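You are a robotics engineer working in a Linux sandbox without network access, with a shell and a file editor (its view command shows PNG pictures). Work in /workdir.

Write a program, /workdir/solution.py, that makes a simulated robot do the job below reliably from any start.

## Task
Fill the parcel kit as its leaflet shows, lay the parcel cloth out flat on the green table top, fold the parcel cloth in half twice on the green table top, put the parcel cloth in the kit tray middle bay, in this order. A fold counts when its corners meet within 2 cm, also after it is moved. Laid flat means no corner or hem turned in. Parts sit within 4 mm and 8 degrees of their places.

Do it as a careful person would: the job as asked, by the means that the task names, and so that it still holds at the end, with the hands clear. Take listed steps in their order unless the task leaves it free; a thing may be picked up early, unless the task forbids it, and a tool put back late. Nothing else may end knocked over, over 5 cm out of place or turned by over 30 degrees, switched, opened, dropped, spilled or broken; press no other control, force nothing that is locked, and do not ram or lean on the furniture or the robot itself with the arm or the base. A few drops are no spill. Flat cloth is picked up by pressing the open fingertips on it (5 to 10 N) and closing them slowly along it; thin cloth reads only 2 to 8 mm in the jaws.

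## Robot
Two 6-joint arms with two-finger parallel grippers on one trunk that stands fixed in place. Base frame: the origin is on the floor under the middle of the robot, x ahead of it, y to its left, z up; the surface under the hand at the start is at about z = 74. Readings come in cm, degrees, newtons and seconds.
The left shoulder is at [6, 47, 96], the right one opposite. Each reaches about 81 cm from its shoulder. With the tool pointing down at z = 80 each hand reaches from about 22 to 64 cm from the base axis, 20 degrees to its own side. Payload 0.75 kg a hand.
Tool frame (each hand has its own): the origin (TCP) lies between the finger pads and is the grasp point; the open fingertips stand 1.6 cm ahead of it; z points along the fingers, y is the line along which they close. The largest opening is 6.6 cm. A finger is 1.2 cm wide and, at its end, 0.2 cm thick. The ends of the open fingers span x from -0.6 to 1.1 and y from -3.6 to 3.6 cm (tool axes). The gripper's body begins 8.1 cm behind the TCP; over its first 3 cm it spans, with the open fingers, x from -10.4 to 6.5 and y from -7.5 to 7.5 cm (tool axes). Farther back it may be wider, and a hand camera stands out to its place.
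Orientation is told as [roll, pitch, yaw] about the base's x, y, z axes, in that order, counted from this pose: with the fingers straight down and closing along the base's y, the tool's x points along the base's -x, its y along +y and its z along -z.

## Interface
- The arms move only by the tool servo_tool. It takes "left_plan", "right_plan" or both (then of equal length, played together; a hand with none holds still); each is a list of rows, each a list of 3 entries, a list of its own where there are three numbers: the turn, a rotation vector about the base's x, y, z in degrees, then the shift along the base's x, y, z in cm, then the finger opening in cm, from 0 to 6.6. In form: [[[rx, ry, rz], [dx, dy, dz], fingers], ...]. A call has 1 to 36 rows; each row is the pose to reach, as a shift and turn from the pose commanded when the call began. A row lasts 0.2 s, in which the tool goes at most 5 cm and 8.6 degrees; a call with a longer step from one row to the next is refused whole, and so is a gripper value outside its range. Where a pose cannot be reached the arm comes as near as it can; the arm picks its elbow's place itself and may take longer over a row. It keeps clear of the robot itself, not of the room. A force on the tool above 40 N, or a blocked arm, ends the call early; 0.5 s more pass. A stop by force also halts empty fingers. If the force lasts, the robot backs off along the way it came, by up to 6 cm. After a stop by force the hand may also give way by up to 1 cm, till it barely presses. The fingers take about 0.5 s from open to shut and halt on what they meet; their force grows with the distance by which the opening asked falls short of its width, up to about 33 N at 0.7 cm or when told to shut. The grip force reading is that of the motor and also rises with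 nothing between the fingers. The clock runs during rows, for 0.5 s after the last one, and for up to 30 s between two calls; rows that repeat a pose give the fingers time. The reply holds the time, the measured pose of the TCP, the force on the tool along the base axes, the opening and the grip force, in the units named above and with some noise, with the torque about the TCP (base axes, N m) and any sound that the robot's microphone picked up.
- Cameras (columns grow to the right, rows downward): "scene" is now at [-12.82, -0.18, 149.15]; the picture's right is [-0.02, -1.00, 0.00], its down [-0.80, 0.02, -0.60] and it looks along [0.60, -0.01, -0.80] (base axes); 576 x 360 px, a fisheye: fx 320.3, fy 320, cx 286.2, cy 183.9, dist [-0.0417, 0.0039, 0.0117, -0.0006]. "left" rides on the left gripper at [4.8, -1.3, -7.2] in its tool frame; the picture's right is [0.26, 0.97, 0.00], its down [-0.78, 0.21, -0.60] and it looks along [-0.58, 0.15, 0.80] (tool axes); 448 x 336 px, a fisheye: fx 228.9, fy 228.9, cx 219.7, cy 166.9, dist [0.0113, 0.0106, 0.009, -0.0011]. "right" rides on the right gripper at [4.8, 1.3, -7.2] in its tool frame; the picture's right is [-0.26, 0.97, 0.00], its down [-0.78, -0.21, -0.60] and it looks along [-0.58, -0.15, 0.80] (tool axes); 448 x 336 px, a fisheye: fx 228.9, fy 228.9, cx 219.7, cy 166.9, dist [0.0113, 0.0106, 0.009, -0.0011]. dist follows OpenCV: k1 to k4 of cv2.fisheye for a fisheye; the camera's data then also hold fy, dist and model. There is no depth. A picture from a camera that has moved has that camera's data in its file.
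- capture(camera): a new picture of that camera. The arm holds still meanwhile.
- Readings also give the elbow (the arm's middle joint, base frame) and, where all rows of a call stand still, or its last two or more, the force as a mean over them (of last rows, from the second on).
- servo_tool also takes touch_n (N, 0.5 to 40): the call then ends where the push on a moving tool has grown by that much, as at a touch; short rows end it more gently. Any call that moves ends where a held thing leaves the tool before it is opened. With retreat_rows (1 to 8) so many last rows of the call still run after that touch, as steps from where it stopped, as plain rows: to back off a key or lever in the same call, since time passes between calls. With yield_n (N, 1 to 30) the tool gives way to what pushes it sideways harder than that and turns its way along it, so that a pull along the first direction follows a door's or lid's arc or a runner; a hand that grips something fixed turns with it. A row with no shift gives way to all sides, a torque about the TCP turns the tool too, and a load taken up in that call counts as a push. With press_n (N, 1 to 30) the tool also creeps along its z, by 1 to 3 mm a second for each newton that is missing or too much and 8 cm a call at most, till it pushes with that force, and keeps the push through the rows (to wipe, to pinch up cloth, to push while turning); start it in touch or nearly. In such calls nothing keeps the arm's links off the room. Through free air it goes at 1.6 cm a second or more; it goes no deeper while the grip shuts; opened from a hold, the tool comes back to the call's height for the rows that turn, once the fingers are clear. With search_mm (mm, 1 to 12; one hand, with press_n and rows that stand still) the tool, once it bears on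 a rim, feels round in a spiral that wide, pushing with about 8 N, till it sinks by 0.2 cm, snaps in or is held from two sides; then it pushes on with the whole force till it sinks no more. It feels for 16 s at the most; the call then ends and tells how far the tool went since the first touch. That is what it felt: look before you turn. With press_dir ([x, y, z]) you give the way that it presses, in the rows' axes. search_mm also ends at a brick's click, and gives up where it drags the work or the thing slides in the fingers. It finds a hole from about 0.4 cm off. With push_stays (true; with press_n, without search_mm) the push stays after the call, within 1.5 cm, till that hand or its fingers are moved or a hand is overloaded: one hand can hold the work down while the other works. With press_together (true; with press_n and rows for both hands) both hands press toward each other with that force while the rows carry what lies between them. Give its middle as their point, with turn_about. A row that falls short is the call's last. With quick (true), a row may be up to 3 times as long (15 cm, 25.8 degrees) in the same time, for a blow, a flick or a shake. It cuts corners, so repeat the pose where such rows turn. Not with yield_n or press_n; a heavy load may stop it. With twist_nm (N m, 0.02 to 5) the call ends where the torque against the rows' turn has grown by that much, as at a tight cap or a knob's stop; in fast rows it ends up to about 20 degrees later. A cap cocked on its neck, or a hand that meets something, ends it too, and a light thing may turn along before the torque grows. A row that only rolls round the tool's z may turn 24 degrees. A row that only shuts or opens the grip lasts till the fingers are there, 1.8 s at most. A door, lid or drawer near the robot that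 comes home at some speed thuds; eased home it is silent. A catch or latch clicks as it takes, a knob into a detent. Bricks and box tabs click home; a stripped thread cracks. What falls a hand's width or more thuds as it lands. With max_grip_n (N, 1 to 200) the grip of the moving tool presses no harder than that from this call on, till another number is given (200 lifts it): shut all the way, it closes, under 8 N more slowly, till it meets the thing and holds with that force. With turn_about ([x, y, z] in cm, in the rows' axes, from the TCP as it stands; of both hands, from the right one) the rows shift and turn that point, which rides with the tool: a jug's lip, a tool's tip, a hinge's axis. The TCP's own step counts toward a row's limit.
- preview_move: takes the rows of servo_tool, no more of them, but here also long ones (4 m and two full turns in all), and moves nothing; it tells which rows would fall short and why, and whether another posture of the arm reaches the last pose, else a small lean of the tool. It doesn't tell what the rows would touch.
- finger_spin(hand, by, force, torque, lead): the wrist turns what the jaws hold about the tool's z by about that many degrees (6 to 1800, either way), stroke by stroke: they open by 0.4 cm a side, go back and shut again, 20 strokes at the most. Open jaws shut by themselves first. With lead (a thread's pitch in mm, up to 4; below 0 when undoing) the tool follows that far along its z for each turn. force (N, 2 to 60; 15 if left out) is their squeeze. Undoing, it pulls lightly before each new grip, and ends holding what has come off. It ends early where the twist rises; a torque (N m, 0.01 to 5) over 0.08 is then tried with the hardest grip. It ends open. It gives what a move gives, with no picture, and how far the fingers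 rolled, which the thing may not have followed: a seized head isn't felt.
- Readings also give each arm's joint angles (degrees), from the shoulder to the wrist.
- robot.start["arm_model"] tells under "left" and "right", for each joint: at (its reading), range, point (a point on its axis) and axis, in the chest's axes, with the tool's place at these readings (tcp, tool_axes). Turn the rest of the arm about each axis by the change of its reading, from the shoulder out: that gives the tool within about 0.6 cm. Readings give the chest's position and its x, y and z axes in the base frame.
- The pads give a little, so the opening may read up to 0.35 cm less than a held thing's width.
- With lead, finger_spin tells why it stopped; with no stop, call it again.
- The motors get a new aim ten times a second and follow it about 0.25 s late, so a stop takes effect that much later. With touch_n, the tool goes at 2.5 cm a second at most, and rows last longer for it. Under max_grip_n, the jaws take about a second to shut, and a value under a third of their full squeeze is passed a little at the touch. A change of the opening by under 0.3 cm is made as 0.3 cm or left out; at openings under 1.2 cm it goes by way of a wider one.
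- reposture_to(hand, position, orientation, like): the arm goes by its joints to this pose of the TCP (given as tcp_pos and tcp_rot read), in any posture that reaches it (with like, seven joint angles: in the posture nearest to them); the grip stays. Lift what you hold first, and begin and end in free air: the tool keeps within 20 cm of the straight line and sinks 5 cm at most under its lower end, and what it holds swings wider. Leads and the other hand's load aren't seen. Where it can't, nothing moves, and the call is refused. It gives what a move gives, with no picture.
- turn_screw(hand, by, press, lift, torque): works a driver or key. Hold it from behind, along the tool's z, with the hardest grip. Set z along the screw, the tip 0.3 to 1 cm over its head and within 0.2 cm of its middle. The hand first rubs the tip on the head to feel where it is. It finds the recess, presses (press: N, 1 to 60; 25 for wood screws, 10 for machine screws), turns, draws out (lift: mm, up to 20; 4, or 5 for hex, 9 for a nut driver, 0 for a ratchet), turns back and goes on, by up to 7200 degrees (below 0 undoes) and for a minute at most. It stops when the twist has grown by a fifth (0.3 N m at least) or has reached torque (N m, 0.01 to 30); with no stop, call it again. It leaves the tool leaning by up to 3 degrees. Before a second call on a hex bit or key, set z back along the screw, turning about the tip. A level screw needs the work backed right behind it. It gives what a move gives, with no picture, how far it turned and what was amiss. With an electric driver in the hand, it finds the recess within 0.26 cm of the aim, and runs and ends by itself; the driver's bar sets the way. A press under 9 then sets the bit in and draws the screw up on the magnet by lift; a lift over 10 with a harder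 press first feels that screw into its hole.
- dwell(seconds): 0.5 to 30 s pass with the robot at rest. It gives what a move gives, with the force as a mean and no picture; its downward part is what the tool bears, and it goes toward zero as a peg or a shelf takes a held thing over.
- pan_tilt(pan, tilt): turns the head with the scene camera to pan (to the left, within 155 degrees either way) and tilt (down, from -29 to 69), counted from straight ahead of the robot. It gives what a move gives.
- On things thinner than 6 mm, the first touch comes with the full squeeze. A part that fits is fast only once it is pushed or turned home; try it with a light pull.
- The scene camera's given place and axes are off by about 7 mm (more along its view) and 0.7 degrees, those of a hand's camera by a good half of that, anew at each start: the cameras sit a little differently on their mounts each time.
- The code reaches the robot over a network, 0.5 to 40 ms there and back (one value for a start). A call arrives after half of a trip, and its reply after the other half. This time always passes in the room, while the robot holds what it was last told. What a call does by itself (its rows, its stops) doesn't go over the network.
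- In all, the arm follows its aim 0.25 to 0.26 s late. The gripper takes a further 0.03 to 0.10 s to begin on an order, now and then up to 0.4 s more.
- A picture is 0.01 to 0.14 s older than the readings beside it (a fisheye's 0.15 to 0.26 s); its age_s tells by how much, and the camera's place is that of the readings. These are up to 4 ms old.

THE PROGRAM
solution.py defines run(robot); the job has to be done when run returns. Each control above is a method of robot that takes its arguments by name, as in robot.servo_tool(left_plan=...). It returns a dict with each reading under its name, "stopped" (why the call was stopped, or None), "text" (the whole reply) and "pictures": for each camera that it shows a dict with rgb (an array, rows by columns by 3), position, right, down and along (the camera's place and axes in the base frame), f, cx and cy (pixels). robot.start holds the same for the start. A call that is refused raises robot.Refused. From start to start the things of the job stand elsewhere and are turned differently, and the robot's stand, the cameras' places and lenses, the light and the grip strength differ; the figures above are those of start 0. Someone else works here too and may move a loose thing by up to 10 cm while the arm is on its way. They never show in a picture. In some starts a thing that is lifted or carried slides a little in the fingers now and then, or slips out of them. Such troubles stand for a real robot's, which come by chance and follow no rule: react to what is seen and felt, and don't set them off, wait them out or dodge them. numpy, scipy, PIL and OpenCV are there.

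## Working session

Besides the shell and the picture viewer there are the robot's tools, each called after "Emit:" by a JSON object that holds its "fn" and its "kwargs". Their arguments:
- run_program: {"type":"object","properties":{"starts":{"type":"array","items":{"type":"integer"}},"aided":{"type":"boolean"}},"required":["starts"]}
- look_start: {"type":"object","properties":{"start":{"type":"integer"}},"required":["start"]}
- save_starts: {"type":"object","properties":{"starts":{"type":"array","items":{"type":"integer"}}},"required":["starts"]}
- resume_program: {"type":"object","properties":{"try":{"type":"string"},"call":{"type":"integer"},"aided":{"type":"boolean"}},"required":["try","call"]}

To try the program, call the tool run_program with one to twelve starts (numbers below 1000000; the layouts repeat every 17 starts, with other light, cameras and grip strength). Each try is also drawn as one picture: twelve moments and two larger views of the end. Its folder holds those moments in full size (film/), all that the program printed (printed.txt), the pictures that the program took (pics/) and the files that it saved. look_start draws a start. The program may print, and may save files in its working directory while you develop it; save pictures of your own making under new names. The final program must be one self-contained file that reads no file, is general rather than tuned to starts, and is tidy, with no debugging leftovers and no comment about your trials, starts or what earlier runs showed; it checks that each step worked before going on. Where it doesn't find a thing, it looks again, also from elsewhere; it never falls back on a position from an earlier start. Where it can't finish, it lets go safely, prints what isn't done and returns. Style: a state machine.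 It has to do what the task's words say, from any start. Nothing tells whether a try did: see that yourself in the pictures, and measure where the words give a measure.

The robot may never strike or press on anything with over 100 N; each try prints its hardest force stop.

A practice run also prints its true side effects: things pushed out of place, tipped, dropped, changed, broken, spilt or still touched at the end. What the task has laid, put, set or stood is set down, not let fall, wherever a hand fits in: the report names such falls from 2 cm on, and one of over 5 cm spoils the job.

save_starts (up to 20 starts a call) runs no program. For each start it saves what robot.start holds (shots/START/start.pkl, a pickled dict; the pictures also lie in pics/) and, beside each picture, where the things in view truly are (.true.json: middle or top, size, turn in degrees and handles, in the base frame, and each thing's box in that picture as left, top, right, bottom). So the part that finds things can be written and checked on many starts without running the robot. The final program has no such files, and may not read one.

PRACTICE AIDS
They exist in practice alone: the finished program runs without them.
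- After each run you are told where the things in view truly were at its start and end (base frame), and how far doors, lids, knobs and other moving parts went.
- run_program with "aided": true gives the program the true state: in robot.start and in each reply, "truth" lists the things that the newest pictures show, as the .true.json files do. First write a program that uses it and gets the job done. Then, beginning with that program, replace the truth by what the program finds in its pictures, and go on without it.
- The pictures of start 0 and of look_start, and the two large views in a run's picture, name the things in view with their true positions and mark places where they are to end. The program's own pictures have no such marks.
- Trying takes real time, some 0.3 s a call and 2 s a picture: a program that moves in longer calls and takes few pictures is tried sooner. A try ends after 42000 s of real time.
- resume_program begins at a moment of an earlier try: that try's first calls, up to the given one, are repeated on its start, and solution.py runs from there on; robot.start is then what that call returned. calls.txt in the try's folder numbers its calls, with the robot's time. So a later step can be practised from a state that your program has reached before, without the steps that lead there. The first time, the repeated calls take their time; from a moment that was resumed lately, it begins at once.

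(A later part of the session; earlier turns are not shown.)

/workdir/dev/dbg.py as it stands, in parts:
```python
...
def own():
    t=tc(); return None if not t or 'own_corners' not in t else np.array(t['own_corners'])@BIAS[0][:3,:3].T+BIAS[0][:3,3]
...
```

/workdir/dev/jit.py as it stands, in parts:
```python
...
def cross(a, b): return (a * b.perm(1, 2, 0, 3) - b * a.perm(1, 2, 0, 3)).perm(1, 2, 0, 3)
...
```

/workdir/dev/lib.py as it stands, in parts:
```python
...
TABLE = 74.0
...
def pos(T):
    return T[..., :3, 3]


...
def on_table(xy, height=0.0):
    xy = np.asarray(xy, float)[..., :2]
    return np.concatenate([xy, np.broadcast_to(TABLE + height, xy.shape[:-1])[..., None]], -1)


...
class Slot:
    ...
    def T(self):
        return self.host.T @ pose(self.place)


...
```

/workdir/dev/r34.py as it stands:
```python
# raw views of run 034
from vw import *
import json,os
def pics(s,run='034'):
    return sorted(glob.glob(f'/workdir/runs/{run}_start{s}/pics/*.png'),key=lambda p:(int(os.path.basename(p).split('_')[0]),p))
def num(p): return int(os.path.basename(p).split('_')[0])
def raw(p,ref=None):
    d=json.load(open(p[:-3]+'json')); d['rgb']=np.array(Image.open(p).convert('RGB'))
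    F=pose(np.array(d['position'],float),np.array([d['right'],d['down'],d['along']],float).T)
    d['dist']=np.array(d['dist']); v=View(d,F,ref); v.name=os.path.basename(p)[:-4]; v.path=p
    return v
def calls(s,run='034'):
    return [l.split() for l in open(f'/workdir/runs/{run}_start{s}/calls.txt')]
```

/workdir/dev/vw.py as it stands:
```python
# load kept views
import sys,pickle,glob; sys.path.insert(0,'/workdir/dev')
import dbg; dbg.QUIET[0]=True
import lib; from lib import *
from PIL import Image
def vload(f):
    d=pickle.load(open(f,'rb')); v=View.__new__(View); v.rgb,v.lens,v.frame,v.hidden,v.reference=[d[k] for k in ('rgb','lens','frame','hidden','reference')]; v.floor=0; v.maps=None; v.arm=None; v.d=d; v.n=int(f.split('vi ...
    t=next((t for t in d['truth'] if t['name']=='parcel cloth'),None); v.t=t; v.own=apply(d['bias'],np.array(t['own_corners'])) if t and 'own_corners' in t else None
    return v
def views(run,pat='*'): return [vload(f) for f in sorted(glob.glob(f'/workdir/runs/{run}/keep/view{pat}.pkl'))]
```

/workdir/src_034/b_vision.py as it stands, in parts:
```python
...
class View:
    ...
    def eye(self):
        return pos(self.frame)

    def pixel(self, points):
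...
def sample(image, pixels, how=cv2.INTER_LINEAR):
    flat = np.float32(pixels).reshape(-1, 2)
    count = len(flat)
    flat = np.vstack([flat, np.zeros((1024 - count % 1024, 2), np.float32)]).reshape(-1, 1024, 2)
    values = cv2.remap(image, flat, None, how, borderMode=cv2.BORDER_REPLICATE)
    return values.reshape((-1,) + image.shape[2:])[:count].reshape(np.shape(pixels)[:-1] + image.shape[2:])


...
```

```bash
cd /workdir; cat src/e_outline.py; ls runs/0{29,31,32,33}*/keep | grep -i -E "jogged|check|:" | head -80
```

```text
# ---------------------------------------------------------------- seeing the cloth

LONG, SHORT = 41.5, 29.1


class Flap(NamedTuple):
    """Where a part that is turned in belongs, the way inward from there, and how much cloth is missing along it."""

    tip: np.ndarray
    inward: np.ndarray
    missing: float


class Corner:
    """A tip of the cloth's outline, the heading into the cloth there, and how like a free corner it is."""

    def __init__(self, point, inward, score, index):
        self.point, self.inward, self.score, self.index = on_table(point), inward, score, index


class Outline:
    """What some views show of the cloth on the table, or of its part about a spot."""

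    STEP = 0.2

    def __init__(self, views, front, spot=None, right=-48):
        low, high = ((0, right), (front + 60, 40)) if spot is None else (spot[:2] - 10, spot[:2] + 10)
        chart = self.chart = Chart((max(low[0], front + 0.3), low[1]), high, self.STEP)
        total, weights = 0, 1e-6
        for view in views:
            values, seen = chart.draw(view, view.covered(), TABLE + 0.15)
            weight = seen * (view.lens[0] / norm(on_table(chart.xy) - view.eye)) ** 2 * (4 - 3 * values)
            total, weights = total + weight * values, weights + weight
        self.values, self.seen = np.float32(total / weights), np.uint8(weights > 1e-3)
        if low[0] < front + 0.3 and len(self.values) > 8:
            self.values[:7] = np.minimum(self.values[:7], cv2.dilate(self.values[7:8], np.ones((1, 9))))
        self.mask = largest(cv2.morphologyEx(np.uint8(self.values > 0.5), cv2.MORPH_OPEN, np.ones((3, 3))), 3)
        self.area = self.mask.sum() * self.STEP ** 2
        if self.area < (25 if spot is None else 5):
            raise Retry("the cloth is not in view")
        cells = cv2.findContours(np.uint8(self.mask), cv2.RETR_EXTERNAL, cv2.CHAIN_APPROX_NONE)[0][0][:, 0, ::-1]
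        rim = chart.place(np.vstack([cells, cells[:1]]))
        arcs = np.r_[0, np.cumsum(norm(np.diff(rim, axis=0)))]
        rim = np.stack([np.interp(np.arange(0, arcs[-1], self.STEP), arcs, column) for column in rim.T], -1)
        self.rim = sum(np.roll(rim, k, 0) for k in (-1, 0, 1)) / 3
        self.sure = self.at(cv2.erode(self.seen, np.ones((5, 5)), borderValue=0), self.rim) > 0
        self.middle = on_table(chart.xy[self.mask].mean(0))

    def at(self, image, points):
        return sample(image, self.chart.cell(points)[..., ::-1])

    def corners(self):
        """The tips of the outline, the likeliest corners first."""
        rim, count = self.rim, len(self.rim)
        sides, bows, straights, gaps = [], [], [], []
        for sense in (1, -1):
            arcs = rim[(np.arange(count)[:, None] + sense * np.arange(4, 50)) % count]
            side = unit(arcs[:, 12:17].mean(1) - arcs[:, :3].mean(1))
            across = side[:, ::-1] * (1, -1)
            offsets = np.abs(((arcs - arcs[:, :3].mean(1)[:, None]) * across[:, None]).sum(-1))
            sides.append(side)
            bows.append(offsets[:, :18].max(1))
            straights.append(np.cumprod(offsets < 0.3 + 0.015 * np.arange(46), 1).mean(1))
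            gaps.append(((rim - arcs[:, :3].mean(1)) * across).sum(-1))
        angles = np.degrees(np.arccos(np.clip((sides[0] * sides[1]).sum(-1), -1, 1)))
        inward = unit(sides[0] + sides[1])
        scores = (np.exp(-0.5 * ((angles - 88) / 16) ** 2) / (1 + (np.hypot(*bows) / 0.45) ** 2)
                  / (1 + (np.hypot(*gaps) / 0.35) ** 2) * (0.3 + 0.7 * np.sqrt(straights[0] * straights[1])))
        scores = np.maximum(scores * (0.12 + 0.88 * self.sure), 0.04 * (1 - angles / 160))
        scores *= self.at(np.uint8(self.mask), rim + 1.5 * inward) > 0
        corners = []
        while scores.max() > 0.005:
            k = scores.argmax()
            corners.append(Corner(rim[k] - 0.15 * inward[k], heading(inward[k]), scores[k], k))
            scores[norm(rim - rim[k]) < 3] = 0
        return corners

    def frame(self):
        """The four places along the rim, anticlockwise from the start of a long hem, that best suit the cloth's corners.

        Gives what speaks against them, their indices and their scores as corners.
        """
        scores = np.zeros(len(self.rim))
        for corner in self.corners():
            scores[corner.index] = corner.score
        indices = np.flatnonzero((scores > 0) | (np.arange(len(scores)) % 15 == 0))
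        arcs = (indices - indices[:, None]) % len(self.rim) * self.STEP
        chords = norm(self.rim[indices] - self.rim[indices, None])
        long, short = (np.maximum(arcs - hem - over, 0) / 1.5 + np.maximum(hem - 2.5 - arcs, 0) / pleats
                       + 2 * np.maximum(chords - hem - 1.5, 0) - 0.8 * np.log(scores[indices] + 0.03)
                       for hem, over, pleats in ((LONG, 2, 4), (SHORT, 0.5, 12)))
        halves = np.where((0 < arcs[..., None]) & (arcs[..., None] < arcs[:, None]), long[..., None] + short, np.inf)
        costs = halves.min(1) + halves.min(1).T
        a, c = np.unravel_index(costs.argmin(), costs.shape)
        four = indices[[a, halves[a, :, c].argmin(), c, halves[c, :, a].argmin()]]
        return costs.min(), four, scores[four]

    def depths(self):
        """How far inside the outline each cell of the chart lies."""
        return cv2.distanceTransform(np.pad(np.uint8(self.mask), 1), cv2.DIST_L2, 5)[1:-1, 1:-1] * self.STEP

    def foothold(self, index, inset):
        """The point nearest to a place on the rim that lies so far inside the outline."""
        depths = self.depths()
        points = self.chart.xy[depths >= min(inset + self.STEP / 2, depths.max())]
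        return on_table(points[norm(points - self.rim[index % len(self.rim)]).argmin()])

    def border(self, a, b, shares, reach):
        """How far the border lies to the right of the line from a to b, at these shares of it; nan where unseen."""
        steps = np.linspace(-reach, reach, 81)
        points = (a + shares[:, None] * (b - a))[:, None] + steps[:, None] * np.cross(unit(b - a), Z)
        values = self.at(self.values, points)
        inside = np.minimum.accumulate(np.maximum.accumulate(values[:, ::-1], 1)[:, ::-1], 1)
        known = (self.at(self.seen, points) > 0).all(1) & (inside[:, 0] > 0.9) & (inside[:, -1] < 0.1)
        return np.where(known, reach * (2 * inside.mean(1) - 1), np.nan)

    def between(self, a, b):
        """The share of the rim that lies between two points on it, the shorter way round."""
        share = abs(norm(self.rim - a[:2]).argmin() - norm(self.rim - b[:2]).argmin()) / len(self.rim)
        return min(share, 1 - share)

    def quad(self):
        """The corners, anticlockwise, at which the outline's four straight sides meet."""
        corners = on_table(cv2.boxPoints(cv2.minAreaRect(np.float32(self.rim))))
        corners = corners[np.argsort(heading(corners - corners.mean(0)))]
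        shares = np.linspace(0.12, 0.88, 30)
        for reach in (2.0, 0.8):
            lines = []
            for a, b in zip(corners, np.roll(corners, -1, 0)):
                ends = straight(shares, self.border(a, b, shares, reach))
                a, b = np.array([a, b]) + np.nan_to_num(ends)[:, None] * np.cross(unit(b - a), Z)
                lines.append(np.cross([*a[:2], 1], [*b[:2], 1]))
            meets = np.cross(np.roll(lines, 1, 0), lines)
            corners = on_table(meets[:, :2] / meets[:, 2:])
        return corners

    def chamfers(self, quad):
        """How much is missing of each of these corners, along its diagonal."""
        return ((on_table(self.rim)[:, None] - quad) * bisectors(quad)).sum(-1).min(0)

    def bluntness(self, quad, size):
        """The chamfers, made larger beside a side that is short, as it is where a corner is rolled under."""
        short = np.clip(-excess(quad, size), 0, 1.3)
        return self.chamfers(quad) * (1 + 0.6 * np.maximum(short, np.roll(short, 1)))

    def fault(self, size, over, under, bow, blunt=np.inf):
        """What keeps the outline from being a rectangle of this size, within these margins; None if nothing."""
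        quad, rim = self.quad(), self.rim[self.sure]
        misses = excess(quad, size)
        depths = np.array([cv2.pointPolygonTest(np.float32(quad[:, :2]), point, True) for point in rim.tolist()])
        clear = (norm(rim[:, None] - quad[:, :2]) > np.clip(2 * self.chamfers(quad), 4, 12)).all(1)
        log('shape', norm(np.roll(quad, -1, 0) - quad), 'area', self.area / np.prod(size), 'depths', depths.min(initial=0), depths[clear].max(initial=0), 'chamfers', self.chamfers(quad), 'sure', self.sure.mean())  # DBG
        if not -under <= misses.min() <= misses.max() <= over:
            return f"a side is {np.abs(misses).max():.1f} cm off its length"
        if max(-depths.min(initial=0), depths[clear].max(initial=0)) > bow:
            return "a side is not straight"
        return "a corner is turned in" if self.bluntness(quad, size).max() > blunt else None


def excess(quad, size):
    """How much longer its sides are than those of a rectangle of this size."""
    sides = norm(np.roll(quad, -1, 0) - quad)
    return sides - np.tile(sorted(size, reverse=bool(sides[0] > sides[1])), 2)


def bisectors(quad):
    """The directions that lead inward from its corners."""
    return unit(unit(np.roll(quad, 1, 0) - quad) + unit(np.roll(quad, -1, 0) - quad))


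def straight(shares, values):
    """The values at shares 0 and 1 of a straight line through the known values, outliers left aside."""
    known = np.isfinite(values)
    if known.sum() < 4:
        return np.full(2, np.nan)
    factors, values = np.stack([1 - shares, shares], -1)[known], values[known]
    ends = np.full(2, np.median(values))
    for scale in (0.6, 0.3, 0.2, 0.2):
        weights = 1 / (1 + ((values - factors @ ends) / scale) ** 2)
        ends = np.linalg.solve(factors.T * weights @ factors + 0.02 * np.array([[1, -1], [-1, 1]]), factors.T @ (weights * values))
    return ends

runs/029_start123/keep:
view0506_b-jogged-right.pkl
view0512_b-jogged-right.pkl
view0514_check-right.pkl
runs/029_start124/keep:
view0583_b-jogged-right.pkl
view0589_b-jogged-right.pkl
view0591_check-right.pkl
runs/029_start125/keep:
view0538_b-jogged-right.pkl
view0544_b-jogged-right.pkl
view0546_check-right.pkl
runs/029_start126/keep:
view0534_b-jogged-right.pkl
view0541_b-jogged-right.pkl
view0543_check-right.pkl
runs/029_start127/keep:
view0622_b-jogged-right.pkl
view0628_b-jogged-right.pkl
view0630_check-right.pkl
runs/029_start128/keep:
runs/029_start129/keep:
view0614_b-jogged-right.pkl
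view0620_b-jogged-right.pkl
view0622_check-right.pkl
runs/029_start130/keep:
runs/029_start131/keep:
runs/029_start132/keep:
view0478_b-jogged-right.pkl
view0484_b-jogged-right.pkl
view0486_check-right.pkl
runs/029_start133/keep:
view0464_b-jogged-right.pkl
view0470_b-jogged-right.pkl
view0472_check-right.pkl
runs/029_start134/keep:
runs/031_start136/keep:
view0601_b-jogged-right.pkl
view0603_check-right.pkl
runs/031_start137/keep:
view0513_b-jogged-right.pkl
view0515_check-right.pkl
runs/031_start138/keep:
view0489_b-jogged-right.pkl
view0491_check-right.pkl
runs/031_start139/keep:
view0521_b-jogged-right.pkl
view0523_check-right.pkl
runs/031_start141/keep:
view0548_b-jogged-right.pkl
view0550_check-right.pkl
runs/031_start145/keep:
runs/031_start146/keep:
view0497_b-jogged-right.pkl
view0499_check-right.pkl
runs/031_start147/keep:
view0514_b-jogged-right.pkl
view0516_check-right.pkl
runs/031_start148/keep:
runs/031_start151/keep:
runs/031_start162/keep:
runs/031_start165/keep:
view0508_b-jogged-right.pkl
view0510_check-right.pkl
runs/032_start179/keep:
view0576_b-jogged-right.pkl
view0578_check-right.pkl
runs/032_start181/keep:
runs/032_start182/keep:
view0519_b-jogged-right.pkl
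view0521_check-right.pkl
runs/032_start185/keep:
runs/032_start196/keep:
runs/032_start199/keep:
view0539_b-jogged-right.pkl
view0541_check-right.pkl
runs/033_start204/keep:
runs/033_start206/keep:
runs/033_start208/keep:
runs/033_start210/keep:
```

```bash
cd /workdir/dev; cat > t107.py <<'EOF'
# rectified close views of the hems in the tray frame
from vw import *
fs=sorted(glob.glob('/workdir/runs/0[23][0-9]_start*/keep/view*b-jogged-right.pkl'))
fs=[f for f in fs if f.split('/')[3][:3] in ('029','031','032')]
tiles=[]
for f in fs:
    v=vload(f); T=v.d['tray']; c=on_table(pos(T)); out=np.sign(T[0,0])*T[:3,0]; side=np.cross(-out,Z)
    xs=np.arange(15,4,-0.05); ys=np.arange(11,-5,-0.05)
    P=c+xs[:,None,None]*out+ys[None,:,None]*side+1.5*Z
    im=sample(v.rgb,v.pixel(P)); im=np.ascontiguousarray(im)
    U=lambda p:(int((11-(p-c)@side)/0.05),int((15-(p-c)@out)/0.05))
    if v.own is not None:
        for k in range(4):
            p=v.own[k]; q=v.eye+(p-v.eye)*(TABLE+1.5-v.eye[2])/(p[2]-v.eye[2])
            cv2.circle(im,U(q),2,[(255,0,0),(0,0,255),(0,255,255),(255,0,255)][k],-1)
    e=v.eye-c
    cv2.putText(im,'%s eye %.1f %.1f %.1f'%(f.split('/')[3][-3:],e@out,e@side,e[2]),(2,214),0,.45,(0,255,255),1)
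    tiles.append(im)
while len(tiles)%6: tiles.append(tiles[0]*0)
Image.fromarray(np.vstack([np.hstack(tiles[i:i+6]) for i in range(0,len(tiles),6)])).save('/workdir/pics/t107.png')
EOF
python3 t107.py; grep -n "class Tray" -A45 ../src/b_vision.py; sed -n 1,140p ../src/d_rig.py
```

```text
265:class Tray(Slab):
266-    name = "kit tray"
267-    materials = ("wood",)
268-    half = np.array([12.9, 15.6, 1.5])
269-    top = TABLE + 3
270-    SIDE_BAY = 12.57
271-    MIDDLE_BAY = (12.5, 9.45)
272-    FLOOR = -2.6
273-
274-    def __init__(self):
275-        self.lines = np.vstack(box_edges(0, 12.75, 15.45, 1, 0.6)
276-                               + [line_edge((-12, s * 9.7), (12, s * 9.7), (0, s)) for s in (1, -1)])
277-
278-    def distance(self, points):
279-        bay = box_distance(points - (50 + self.FLOOR) * Z, (*self.MIDDLE_BAY, 50))
280-        return np.maximum(super().distance(points), -bay)
281-
282-    def pieces(self):
283-        """The corners of convex pieces that cover it when it is filled."""
284-        return [mesh((-12.9, 12.9), (-15.6, 15.6), (-3, 0)), mesh((-11, 11), (-14.3, 14.3), (0, 6.6))]
285-
286-    def pattern(self, xy):
287-        beyond = (np.abs(xy) - self.half[:2]).max(-1)
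288-        return np.where(beyond < -2, 0.1, np.where(beyond < 0, 1.0, np.where(beyond < 1.5, -1.0, 0.0)))
289-
290-    def respond(self, view, T, profile, width):
291-        """How much each place along each profile looks like the bright top of a thin wall."""
292-        gap = np.clip(np.round(0.55 * width), 3, 9).astype(int)
293-        middle = (profile(-1) + profile(0) + profile(1)) / 3
294-        a, b = (middle[..., :2].sum(-1) - profile(s * gap)[..., :2].sum(-1) for s in (1, -1))
295-        woody = (middle[..., 0] > 1.08 * middle[..., 1]) & (middle[..., 1] > 1.12 * middle[..., 2])
296-        return woody * np.sqrt(np.maximum(0.8 * np.minimum(a, b) + 0.1 * (a + b), 0) / 12)
297-
298-
299-class Leaflet:
300-    """A board that leans back on a prop; its origin is the middle of its lower edge."""
301-    name = "leaflet"
302-    WIDTH, DEPTH, TOP = 42.0, 19.3, np.array([13.2, 0.0, 26.5])
303-
304-    def distance(self, points):
305-        return np.max([points @ np.cross(unit(self.TOP), Y), points[..., 0] - self.DEPTH,
306-                       box_distance(points[..., 1:], (self.WIDTH / 2, self.TOP[2]))], 0)
307-
308-    def pieces(self):
309-        """The corners of convex pieces that cover it."""
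310-        ends = np.linspace(-0.53, 0.53, 5)[:, None, None] * self.WIDTH * Y + [-0.3 * X, self.TOP + Z, self.DEPTH * X]
# ---------------------------------------------------------------- the robot in its room

class Thing:
    """Something on the table or in a hand; T is None while its place is not known."""

    def __init__(self, shape, T=None):
        self.shape, self.T, self.placed = shape, T, False
        self.handled = 0

    def distance(self, points):
        return self.shape.distance(apply(inv(self.T), points))

    @property
    def middle(self):
        return apply(self.T, self.shape.length / 2 * Z) if isinstance(self.shape, Part) else pos(self.T)

    @property
    def top(self):
        return TABLE + (27 if self.shape is LEAFLET else 10)

    @property
    def standing(self):
        return self.T[2, 2] > 0.9


class Rig:
    """Moves the arms clear of what is known to stand about, and takes pictures."""

    def __init__(self, robot):
        self.robot = robot
        self.arms = self.left, self.right = [Arm(name, robot.start) for name in ("left", "right")]
        self.things = []
        self.calibration = self.reference = None

    def other(self, arm):
        return self.left if arm is self.right else self.right

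    def call(self, name, **arguments):
        try:
            reply = getattr(self.robot, name)(**arguments)
        except self.robot.Refused as refusal:
            raise Retry(f"{name} was refused: {refusal}")
        dbg.STATE['n'] += 1; dbg.STATE['t'] = reply.get('time', dbg.STATE['t']); dbg.STATE['truth'] = reply.get('truth') or dbg.STATE.get('truth')  # DBG
        if reply.get('stopped'): log('stopped', reply['stopped'][:110])  # DBG
        if "left_tcp_pos" in reply:
            for arm in self.arms:
                arm.read(reply)
                if reply.get("stopped"):
                    arm.resync()
        dbg.trace(self, name)  # DBG
        return reply

    # ------------------------------------------------------------ moving

    def follow(self, paths, free=True, openings=None, cloth=False, **options):
        """Plays joint paths together, the fingers going evenly to any openings; free: nothing is to be touched.

        With cloth, the move goes on after a finger has lost touch with it.
        """
        count = max(len(path) for path in paths.values()) + 1
        grips = {arm: np.full(count, arm.grip) for arm in paths}
        for arm, opening in (openings or {}).items():
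            arm.grip = opening
            grips[arm] = np.interp(np.arange(count), (-1, count - 2), (arm.width, opening)).clip(0, OPEN)
        paths = {arm: np.vstack([path] + [path[-1]] * (count - len(path))) for arm, path in paths.items()}
        plans = {arm: arm.commands(path) for arm, path in paths.items()}
        starts, done, shortfalls = {arm: arm.joints for arm in paths}, 0, 0
        while done < count:
            rows = {arm: self.rows(arm, poses[done:done + 36], grips[arm][done:]) for arm, poses in plans.items()}
            length = min(len(r) for r in rows.values())
            reply = self.call("servo_tool", **{arm.name + "_plan": r[:length] for arm, r in rows.items()}, **options)
            slip = cloth and re.search(r"row (\d+).*left the tool", reply["stopped"] or "")
            if slip:
                done += max(1, min(int(slip[1]), length - 1))
                continue
            if reply["stopped"]:
                return reply["stopped"]
            for arm, r in rows.items():
                spin, shift, _ = r[length - 1]
                arm.command = pose(pos(arm.command) + shift, rot(spin) @ arm.command[:3, :3])
            if any(norm(pos(arm.command) - pos(arm.fk(arm.q))) > 5 for arm in paths):
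                for arm in paths:
                    arm.resync()
                shortfalls += 1
                log('short', done, length, count, [arm.tcp for arm in paths])  # DBG
                if not cloth or shortfalls > 8:
                    return "the arm fell short"
                gaps = sum(norm(pos(poses[done:done + length]) - pos(arm.command)) for arm, poses in plans.items())
                length = min(gaps.argmin() + 2, count - done - 1)
            done += length
        for arm, path in paths.items():
            if free:
                arm.learn(path[-1] - (path[-4] if count > 3 else starts[arm]))
        return None

    @staticmethod
    def rows(arm, poses, grips):
        """Servo rows to as many of these poses as one call can take."""
        rows, last = [], np.zeros(6)
        for T, grip in zip(poses, grips):
            row = np.r_[rotvec(T[:3, :3] @ arm.command[:3, :3].T), pos(T) - pos(arm.command)]
            excess = max(norm(row[:3] - last[:3]) / 8.4, norm(row[3:] - last[3:]) / 4.9)
            if excess > 1 and rows:
                break
            last = row / max(excess, 1)
            rows.append([last[:3].tolist(), last[3:].tolist(), float(grip)])
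        return rows

    def must(self, paths, **options):
        stopped = self.follow(paths, **options)
        if stopped:
            raise Retry(f"a move was stopped: {stopped}")

    def slide(self, arm, *poses, step=3.0, **options):
        """Moves the tool straight through these poses."""
        self.must({arm: self.way(arm, poses, step)}, **options)

    @staticmethod
    def way(arm, poses, step):
        path = np.vstack([arm.line(A, B, step) for A, B in zip([arm.tcp, *poses], poses)])
        if np.abs(np.diff(np.vstack([arm.joints, path]), axis=0)).max() > 40:
            raise Retry(f"the {arm.name} arm cannot go that way")
        return path

    def glide(self, stops, step=2.0, force=0, **options):
        """Moves the tools in step with each other, each straight through its list of poses, pressing down with any force."""
        stops = {arm: [arm.tcp, *poses] for arm, poses in stops.items()}
        legs = {arm: [(A, pos(B) - pos(A), rotvec(B[:3, :3] @ A[:3, :3].T)) for A, B in zip(poses, poses[1:])]
                for arm, poses in stops.items()}
        rows = np.max([[max(norm(shift) / step, norm(spin) / 6, 1e-3) for _, shift, spin in own]
                       for own in legs.values()], 0)
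        ends = np.r_[0, np.cumsum(rows)]
        moments = np.interp(eased(ends[-1]) * ends[-1], ends, np.arange(len(ends)))
        paths = {}
        for arm, own in legs.items():
            index = np.minimum(moments.astype(int), len(own) - 1)
            poses = [pose(pos(own[k][0]) + s * own[k][1], rot(s * own[k][2]) @ own[k][0][:3, :3])
                     for k, s in zip(index, moments - index)]
            paths[arm] = arm.ik(np.array(poses))[0]
            if np.abs(np.diff(np.vstack([arm.joints, paths[arm]]), axis=0)).max() > 40:
```

View /workdir/pics/t107.png

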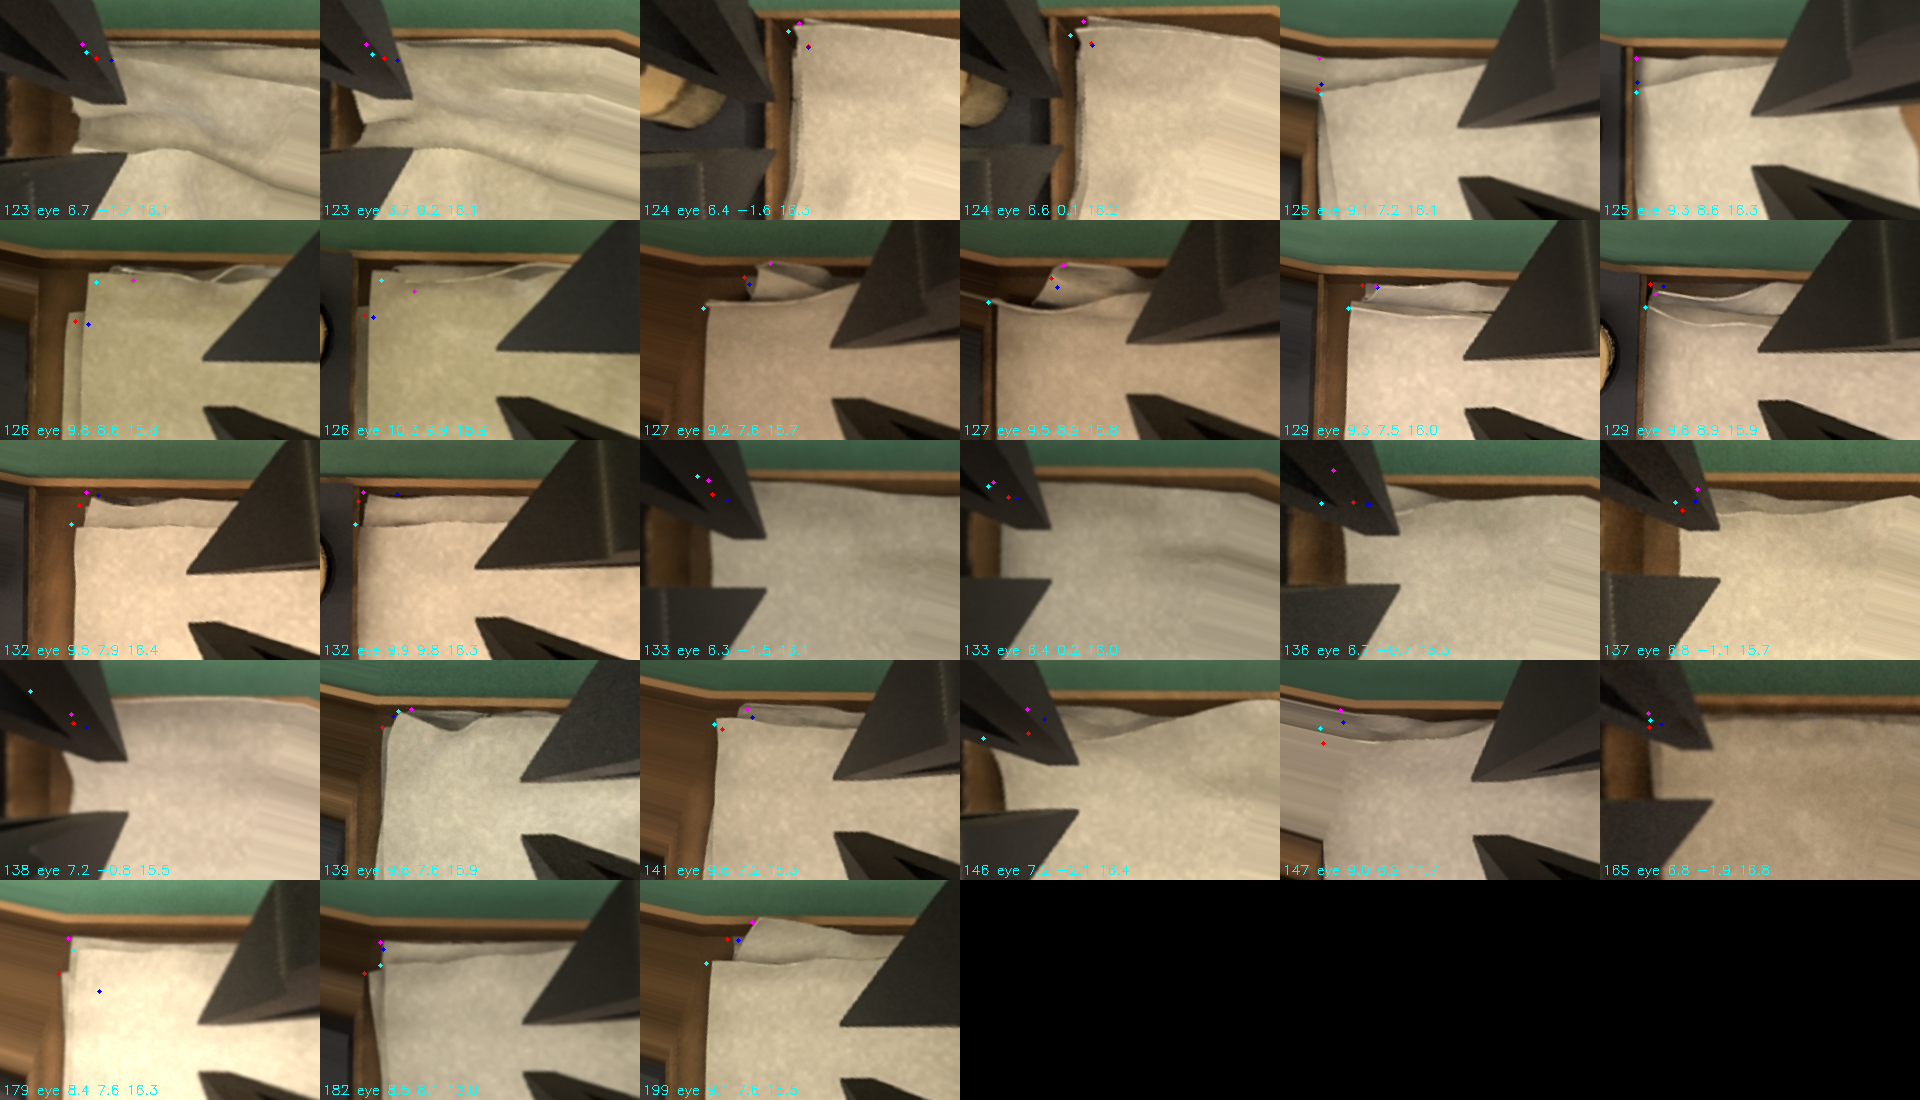

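```bash
cd /workdir/dev; for s in 224 232 223 227; do echo == $s; ls ../runs/034_start$s/pics/*.png | sed 's/.*\///' | sort -n | tail -32 | tr '\n' ' '; echo; cat ../runs/034_start$s/printed.txt | tail -12; done; sed -n 140,316p ../src/d_rig.py
```

```text
== 224
448_scene.png 450_left.png 451_right.png 459_left.png 460_right.png 461_scene.png 463_left.png 464_right.png 472_left.png 473_right.png 474_scene.png 476_left.png 477_right.png 490_left.png 491_right.png 492_scene.png 496_left.png 497_right.png 510_scene.png 512_left.png 531_left.png 533_right.png 534_scene.png 535_scene.png 537_right.png 550_right.png 551_scene.png 553_right.png 554_scene.png 555_scene.png 557_right.png 579_right.png 
take: the wax stick is not where it was
the cloth is not flat yet: a side is 15.6 cm off its length
the cloth is not flat yet: a side is 3.3 cm off its length
the cloth is not flat yet: a side is 3.7 cm off its length
the cloth is not flat yet: a side is 3.4 cm off its length
the cloth is not flat yet: a side is 2.6 cm off its length
== 232
582_right.png 583_scene.png 585_left.png 586_scene.png 588_left.png 589_right.png 597_left.png 598_right.png 599_scene.png 601_left.png 602_scene.png 604_left.png 605_right.png 619_left.png 620_right.png 621_scene.png 625_left.png 626_right.png 638_scene.png 640_left.png 658_left.png 659_right.png 660_scene.png 661_scene.png 663_right.png 676_right.png 677_scene.png 679_right.png 680_scene.png 681_scene.png 683_right.png 704_right.png 
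the cloth is not flat yet: a side is 15.9 cm off its length
the cloth is not flat yet: a side is 4.1 cm off its length
the cloth is not flat yet: a side is 4.7 cm off its length
the cloth is not flat yet: a side is 2.9 cm off its length
the cloth is not flat yet: a side is 2.4 cm off its length
the cloth is not flat yet: a side is 2.4 cm off its length
the cloth is not flat yet: a side is 1.8 cm off its length
the cloth is not flat yet: a side is 1.8 cm off its length
the cloth is not flat yet: a side is 2.0 cm off its length
the cloth is not flat yet: a side is 3.9 cm off its length
the cloth is not flat yet: a corner is turned in
== 223
391_left.png 392_right.png 393_scene.png 395_left.png 396_right.png 405_left.png 406_right.png 407_scene.png 409_left.png 410_right.png 418_left.png 419_right.png 420_scene.png 422_left.png 423_right.png 438_left.png 439_right.png 440_scene.png 444_left.png 445_right.png 456_scene.png 458_left.png 475_left.png 477_right.png 478_scene.png 479_scene.png 481_right.png 494_right.png 495_scene.png 496_scene.png 498_right.png 519_right.png 
the cloth is not flat yet: a side is 18.7 cm off its length
the cloth is not flat yet: a side is 3.1 cm off its length
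the cloth is not flat yet: a side is 2.5 cm off its length
== 227
414_right.png 415_scene.png 417_left.png 424_left.png 425_right.png 426_scene.png 428_left.png 429_right.png 437_left.png 438_right.png 439_scene.png 441_left.png 442_right.png 456_left.png 457_right.png 458_scene.png 462_left.png 463_right.png 474_scene.png 476_left.png 493_left.png 494_right.png 495_scene.png 496_scene.png 498_right.png 511_right.png 512_scene.png 514_right.png 515_scene.png 516_scene.png 518_right.png 538_right.png 
the cloth is not flat yet: a side is 16.9 cm off its length
the cloth is not flat yet: a side is 5.8 cm off its length
the cloth is not flat yet: a side is 4.1 cm off its length
the cloth is not flat yet: a side is 2.4 cm off its length
the cloth is not flat yet: a corner is turned in
the cloth is not flat yet: a corner is turned in
            if np.abs(np.diff(np.vstack([arm.joints, paths[arm]]), axis=0)).max() > 40:
                raise Retry(f"the {arm.name} arm cannot go that way")
            if force:
                paths[arm] = np.array([arm.pressing(q, force) for q in paths[arm]])
        self.must(paths, **options)

    def settle(self, arm, T, point=(0, 0, 0), within=0.06):
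        """Corrects the last bit, until this point of the tool is over its place at T."""
        for _ in range(4):
            miss = apply(arm.tcp, point) - apply(T, point)
            log('settle', miss) if VERBOSE else 0  # DBG
            if norm(miss * (1, 1, 0.3)) < within:
                return
            self.must({arm: arm.ik(T)[0][None]})

    def fingers(self, openings, force=200, step=OPEN):
        """Opens or shuts the fingers by so many cm a row; tells whether nothing stopped them."""
        for attempt in range(3):
            count = int(np.ceil(max(abs(opening - arm.width) for arm, opening in openings.items()) / step))
            plans = {}
            for arm, opening in openings.items():
                arm.grip = float(np.clip(opening, 0, OPEN))
                widths = np.r_[np.linspace(min(arm.width, OPEN), arm.grip, count + 1)[1:], arm.grip].clip(0)
                plans[arm.name + "_plan"] = [[[0, 0, 0], [0, 0, 0], width] for width in widths.tolist()]
            if not self.call("servo_tool", max_grip_n=force, **plans)["stopped"]:
                return attempt == 0
        raise Retry("the fingers keep being stopped")

    # ------------------------------------------------------------ keeping clear

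    def clearance(self, arm, poses, opening=None, ignore=(), alone=False, loaded=False):
        """For each tool pose, the arm's least distance from the things, the stand and the other arm."""
        centres, radii = arm.balls(poses, max(arm.width, arm.grip) if opening is None else opening)
        allowance = 2.0 * (radii == 0)
        if loaded and arm.load:
            skin = arm.load.shape.skin
            centres = np.concatenate([centres, apply(poses @ arm.held, skin)], -2)
            radii, allowance = (np.r_[values, np.zeros(len(skin))] for values in (radii, allowance))
        above = (centres[..., 2] - radii - TABLE + allowance).min(-1)
        gaps = box_distance(centres - np.mean(STAND, 0), (STAND[1] - STAND[0]) / 2)
        carried = [a.load for a in self.arms]
        for thing in self.things:
            if thing.T is not None and thing not in ignore and thing not in carried:
                near = centres[..., 2] - radii < thing.top + 4
                gaps[near] = np.minimum(gaps[near], thing.distance(centres[near]))
        least = np.minimum((gaps - radii).min(-1), above)
        other = self.other(arm)
        if not alone and norm(pos(other.tcp) - pos(other.park)) > 8:
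            least = np.minimum(least, apart((centres, radii), other.balls(other.tcp, other.width)))
        return least

    def effort(self, arm, poses, starts, opening, ignore):
        """What it costs to bring the tool from starts to poses; infinite where it cannot."""
        (q, margin), (q_start, margin_start) = arm.ik(poses), arm.ik(starts)
        margin = np.minimum(margin, margin_start)
        able = (margin > 1) & (np.abs(q - q_start).max(-1) < 60)
        gaps = np.full(len(poses), np.inf)
        for share in (0,) if starts is poses else (0, 0.25, 1):
            if able.any():
                ways = shifted(poses[able], share * (pos(starts) - pos(poses))[able])
                gaps[able] = np.minimum(gaps[able], self.clearance(arm, ways, opening, ignore, alone=True))
                able &= gaps > 0.05
        return np.where(able, 1.2 * np.maximum(0, 1.8 - gaps) ** 2 + np.maximum(0, 1 - margin / 10)
                        + np.abs(q[:, 5] - arm.joints[5]) / 250, np.inf)

    def route(self, arm, goal, ignore=()):
        """A joint path to the goal that keeps clear of everything."""
        here, end = arm.tcp, arm.ik(goal)[0]
        ends = self.clearance(arm, np.array([here, goal]), ignore=ignore, loaded=True)

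        def raised(T, height):
            inward = np.arange(0, 13, 2)[:, None] * unit((arm.shoulder - pos(T)) * (1, 1, 0))
            poses = shifted(T, (max(0, height - T[2, 3]) * Z + inward) * (height > T[2, 3]))
            return poses[(arm.ik(poses)[1] > -1).argmax()]

        def ways():
            yield arm.sweep(arm.joints, end)
            middles = [None] + [arm.ik(pose(arm.shoulder + turn(2, yaw) @ (out, 0, up), tool(yaw)))[0]
                                for out, up in ((28, 8), (22, 14)) for yaw in
                                heading(pos(np.array([here, goal])) - arm.shoulder)]
            for middle, height in itertools.product(middles, (89, 94, 99, 104, 110)):
                A, B = raised(here, height), raised(goal, height)
                stops, margins = arm.ik(np.array([A, B]))
                if margins.min() > -2:
                    stops = stops if middle is None else [stops[0], middle, stops[1]]
                    yield np.vstack([arm.line(here, A)] * int(A[2, 3] > here[2, 3])
                                    + [arm.sweep(a, b) for a, b in zip(stops, stops[1:])]
                                    + [arm.line(B, goal)] * int(B[2, 3] > goal[2, 3]))

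        best = (-np.inf, None)
        for path in ways():
            fine = np.vstack([path, (path + np.vstack([arm.joints, path[:-1]])) / 2])
            poses = arm.fk(fine)
            wanted = np.minimum(3.0, np.min([gap + 0.12 * norm(pos(poses) - pos(T))
                                             for gap, T in zip(ends, (here, goal))], 0))
            spare = (self.clearance(arm, poses, ignore=ignore, loaded=True) - wanted).min()
            if spare > -0.3:
                return path
            best = max(best, (spare, path), key=lambda entry: entry[0])
        log('route: tight', best[0], ends, here, goal)  # DBG
        if best[0] < -1.5:
            raise Retry(f"no free way for the {arm.name} arm")
        return best[1]

    def go(self, arm, goal, ignore=()):
        self.must({arm: self.route(arm, goal, ignore)})

    def go_all(self, goals):
        """Moves the arms to their goals, together where their ways keep apart."""
        if len(goals) == 2:
            try:
                paths = {arm: self.route(arm, goal) for arm, goal in goals.items()}
            except Retry:
                paths = None
            if paths:
                rows = np.arange(max(map(len, paths.values())))
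                balls = [arm.balls(arm.fk(path[np.minimum(rows, len(path) - 1)]), OPEN) for arm, path in paths.items()]
                if apart(*balls).min() > 3:
                    return self.must(paths)
        for arm in sorted(goals, key=lambda a: -self.clearance(a, goals[a][None])[0]):
            self.go(arm, goals[arm])

    def rise(self, arm):
        """Lifts the tool out from among the things."""
        T = arm.tcp
        if T[2, 3] < 88:
            way = unit(Z - T[:3, 2]) * (90 - T[2, 3])
            self.follow({arm: self.way(arm, [shifted(T, way)], 2.0)})

    def park(self, *arms):
        self.go_all({arm: arm.park for arm in arms if norm(pos(arm.tcp) - pos(arm.park)) > 3})

    # ------------------------------------------------------------ looking

    def picture(self, arm=None):
        """A view from this arm's camera, or from the head."""
        name = arm.name if arm else "scene"
        picture = self.call("capture", camera=name)["pictures"][name]
        if arm:
            view = View(picture, arm.tcp @ arm.mount, self.reference)
            view.arm, view.q = arm, arm.q
            view.hide_fingers(arm.tcp, arm.width)
            if arm.width > OPEN - 0.2:
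                arm.sight = copy.copy(view)
                view.hidden = view.hidden.copy()
        else:
            self.calibration = self.calibration or Calibration(self.arms, camera_pose(picture))
            view = View(picture, self.calibration.scene, self.reference)
            self.reference = view.reference
        for seen in self.arms:
            if seen is not arm:
                centres, radii = seen.balls(seen.tcp, seen.width)
                view.hide_balls(centres, np.maximum(radii, 0.5))
        return view

    def viewpoint(self, arm, target, distance, yaws=range(-165, 181, 15), pitches=(15, 0, 30, -15, -30, -45),
                  rolls=(0,), points=None):
        """A tool pose from which the camera has the target, and most of the points, in the free part of its picture."""
        angles = mesh(yaws, pitches, rolls)
        R = tool(*angles.T)
        poses = pose(target - R @ (distance * unit(np.array([-0.25, 0, 1])) + pos(arm.mount)), R)
        q, margin = arm.ik(poses)
        cost = (np.abs(q - arm.joints).max(1) / 90 + np.abs(angles[:, 1] - pitches[0]) / 30
                + 100 * (margin < 3) + 100 * (self.clearance(arm, poses, loaded=True) < 3))
        for k in np.flatnonzero(cost < 100) if points is not None else ():
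            arm.sight.frame = poses[k] @ arm.mount
            cost[k] += 20 * (1 - arm.sight.sees(points).mean())
        return poses[cost.argmin()] if cost.min() < 100 else None


def apart(one, two):
    """The least gap between two sets of balls."""
    (a, ra), (b, rb) = one, two
    square = (a * a).sum(-1)[..., None] + (b * b).sum(-1)[..., None, :] - 2 * a @ np.swapaxes(b, -1, -2)
    return (np.sqrt(np.maximum(square, 0)) - ra[:, None] - rb).min((-1, -2))
```

```bash
cd /workdir/dev; cat > t108.py <<'EOF'
# mid-fold pictures of run 034: approach-left, scene while drawn, left while aiming
from r34 import *
rows=[]
for s in range(221,233):
    P=pics(s); names=[os.path.basename(p)[:-4].split('_') for p in P]; N=[(int(a),b) for a,b in names]
    # left, right, (gap) scene, left, (gap >= 12)
    hit=None
    for i in range(len(N)-5):
        if [n[1] for n in N[i:i+3]]==['left','right','scene'] and 8<N[i+2][0]-N[i+1][0]<40 and N[i+3][1]=='left' and N[i+3][0]-N[i+2][0]<=2:
            j=i+3+(N[i+4][1]=='left' and N[i+4][0]-N[i+3][0]<=2)
            if N[j+1][0]-N[j][0]>12: hit=(i,j)
    if not hit: print(s,'none'); continue
    i,j=hit; print(s,N[i],N[i+2],N[j],N[j+1])
    ims=[np.array(Image.open(P[k]).convert('RGB')) for k in (i+2,j)]
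    ims[0]=cv2.resize(ims[0][90:258,170:394],(320,240)); ims[1]=cv2.resize(ims[1],(320,240))
    im=np.ascontiguousarray(np.hstack(ims)); cv2.putText(im,str(s),(2,16),0,.6,(0,255,255),2); rows.append(im)
while len(rows)%3: rows.append(rows[0]*0)
Image.fromarray(np.vstack([np.hstack(rows[i:i+3]) for i in range(0,len(rows),3)])).save('/workdir/pics/t108.png')
EOF
python3 t108.py
```

```text
221 (811, 'left') (823, 'scene') (825, 'left') (842, 'left')
222 (633, 'left') (660, 'scene') (662, 'left') (679, 'left')
223 (444, 'left') (456, 'scene') (458, 'left') (475, 'left')
224 (496, 'left') (510, 'scene') (512, 'left') (531, 'left')
225 (420, 'left') (434, 'scene') (436, 'left') (455, 'left')
226 (469, 'left') (482, 'scene') (484, 'left') (503, 'left')
227 (462, 'left') (474, 'scene') (476, 'left') (493, 'left')
228 (511, 'left') (525, 'scene') (527, 'left') (544, 'left')
229 (550, 'left') (562, 'scene') (564, 'left') (581, 'left')
230 (605, 'left') (617, 'scene') (619, 'left') (635, 'left')
231 (610, 'left') (622, 'scene') (624, 'left') (641, 'left')
232 (625, 'left') (638, 'scene') (640, 'left') (658, 'left')
```

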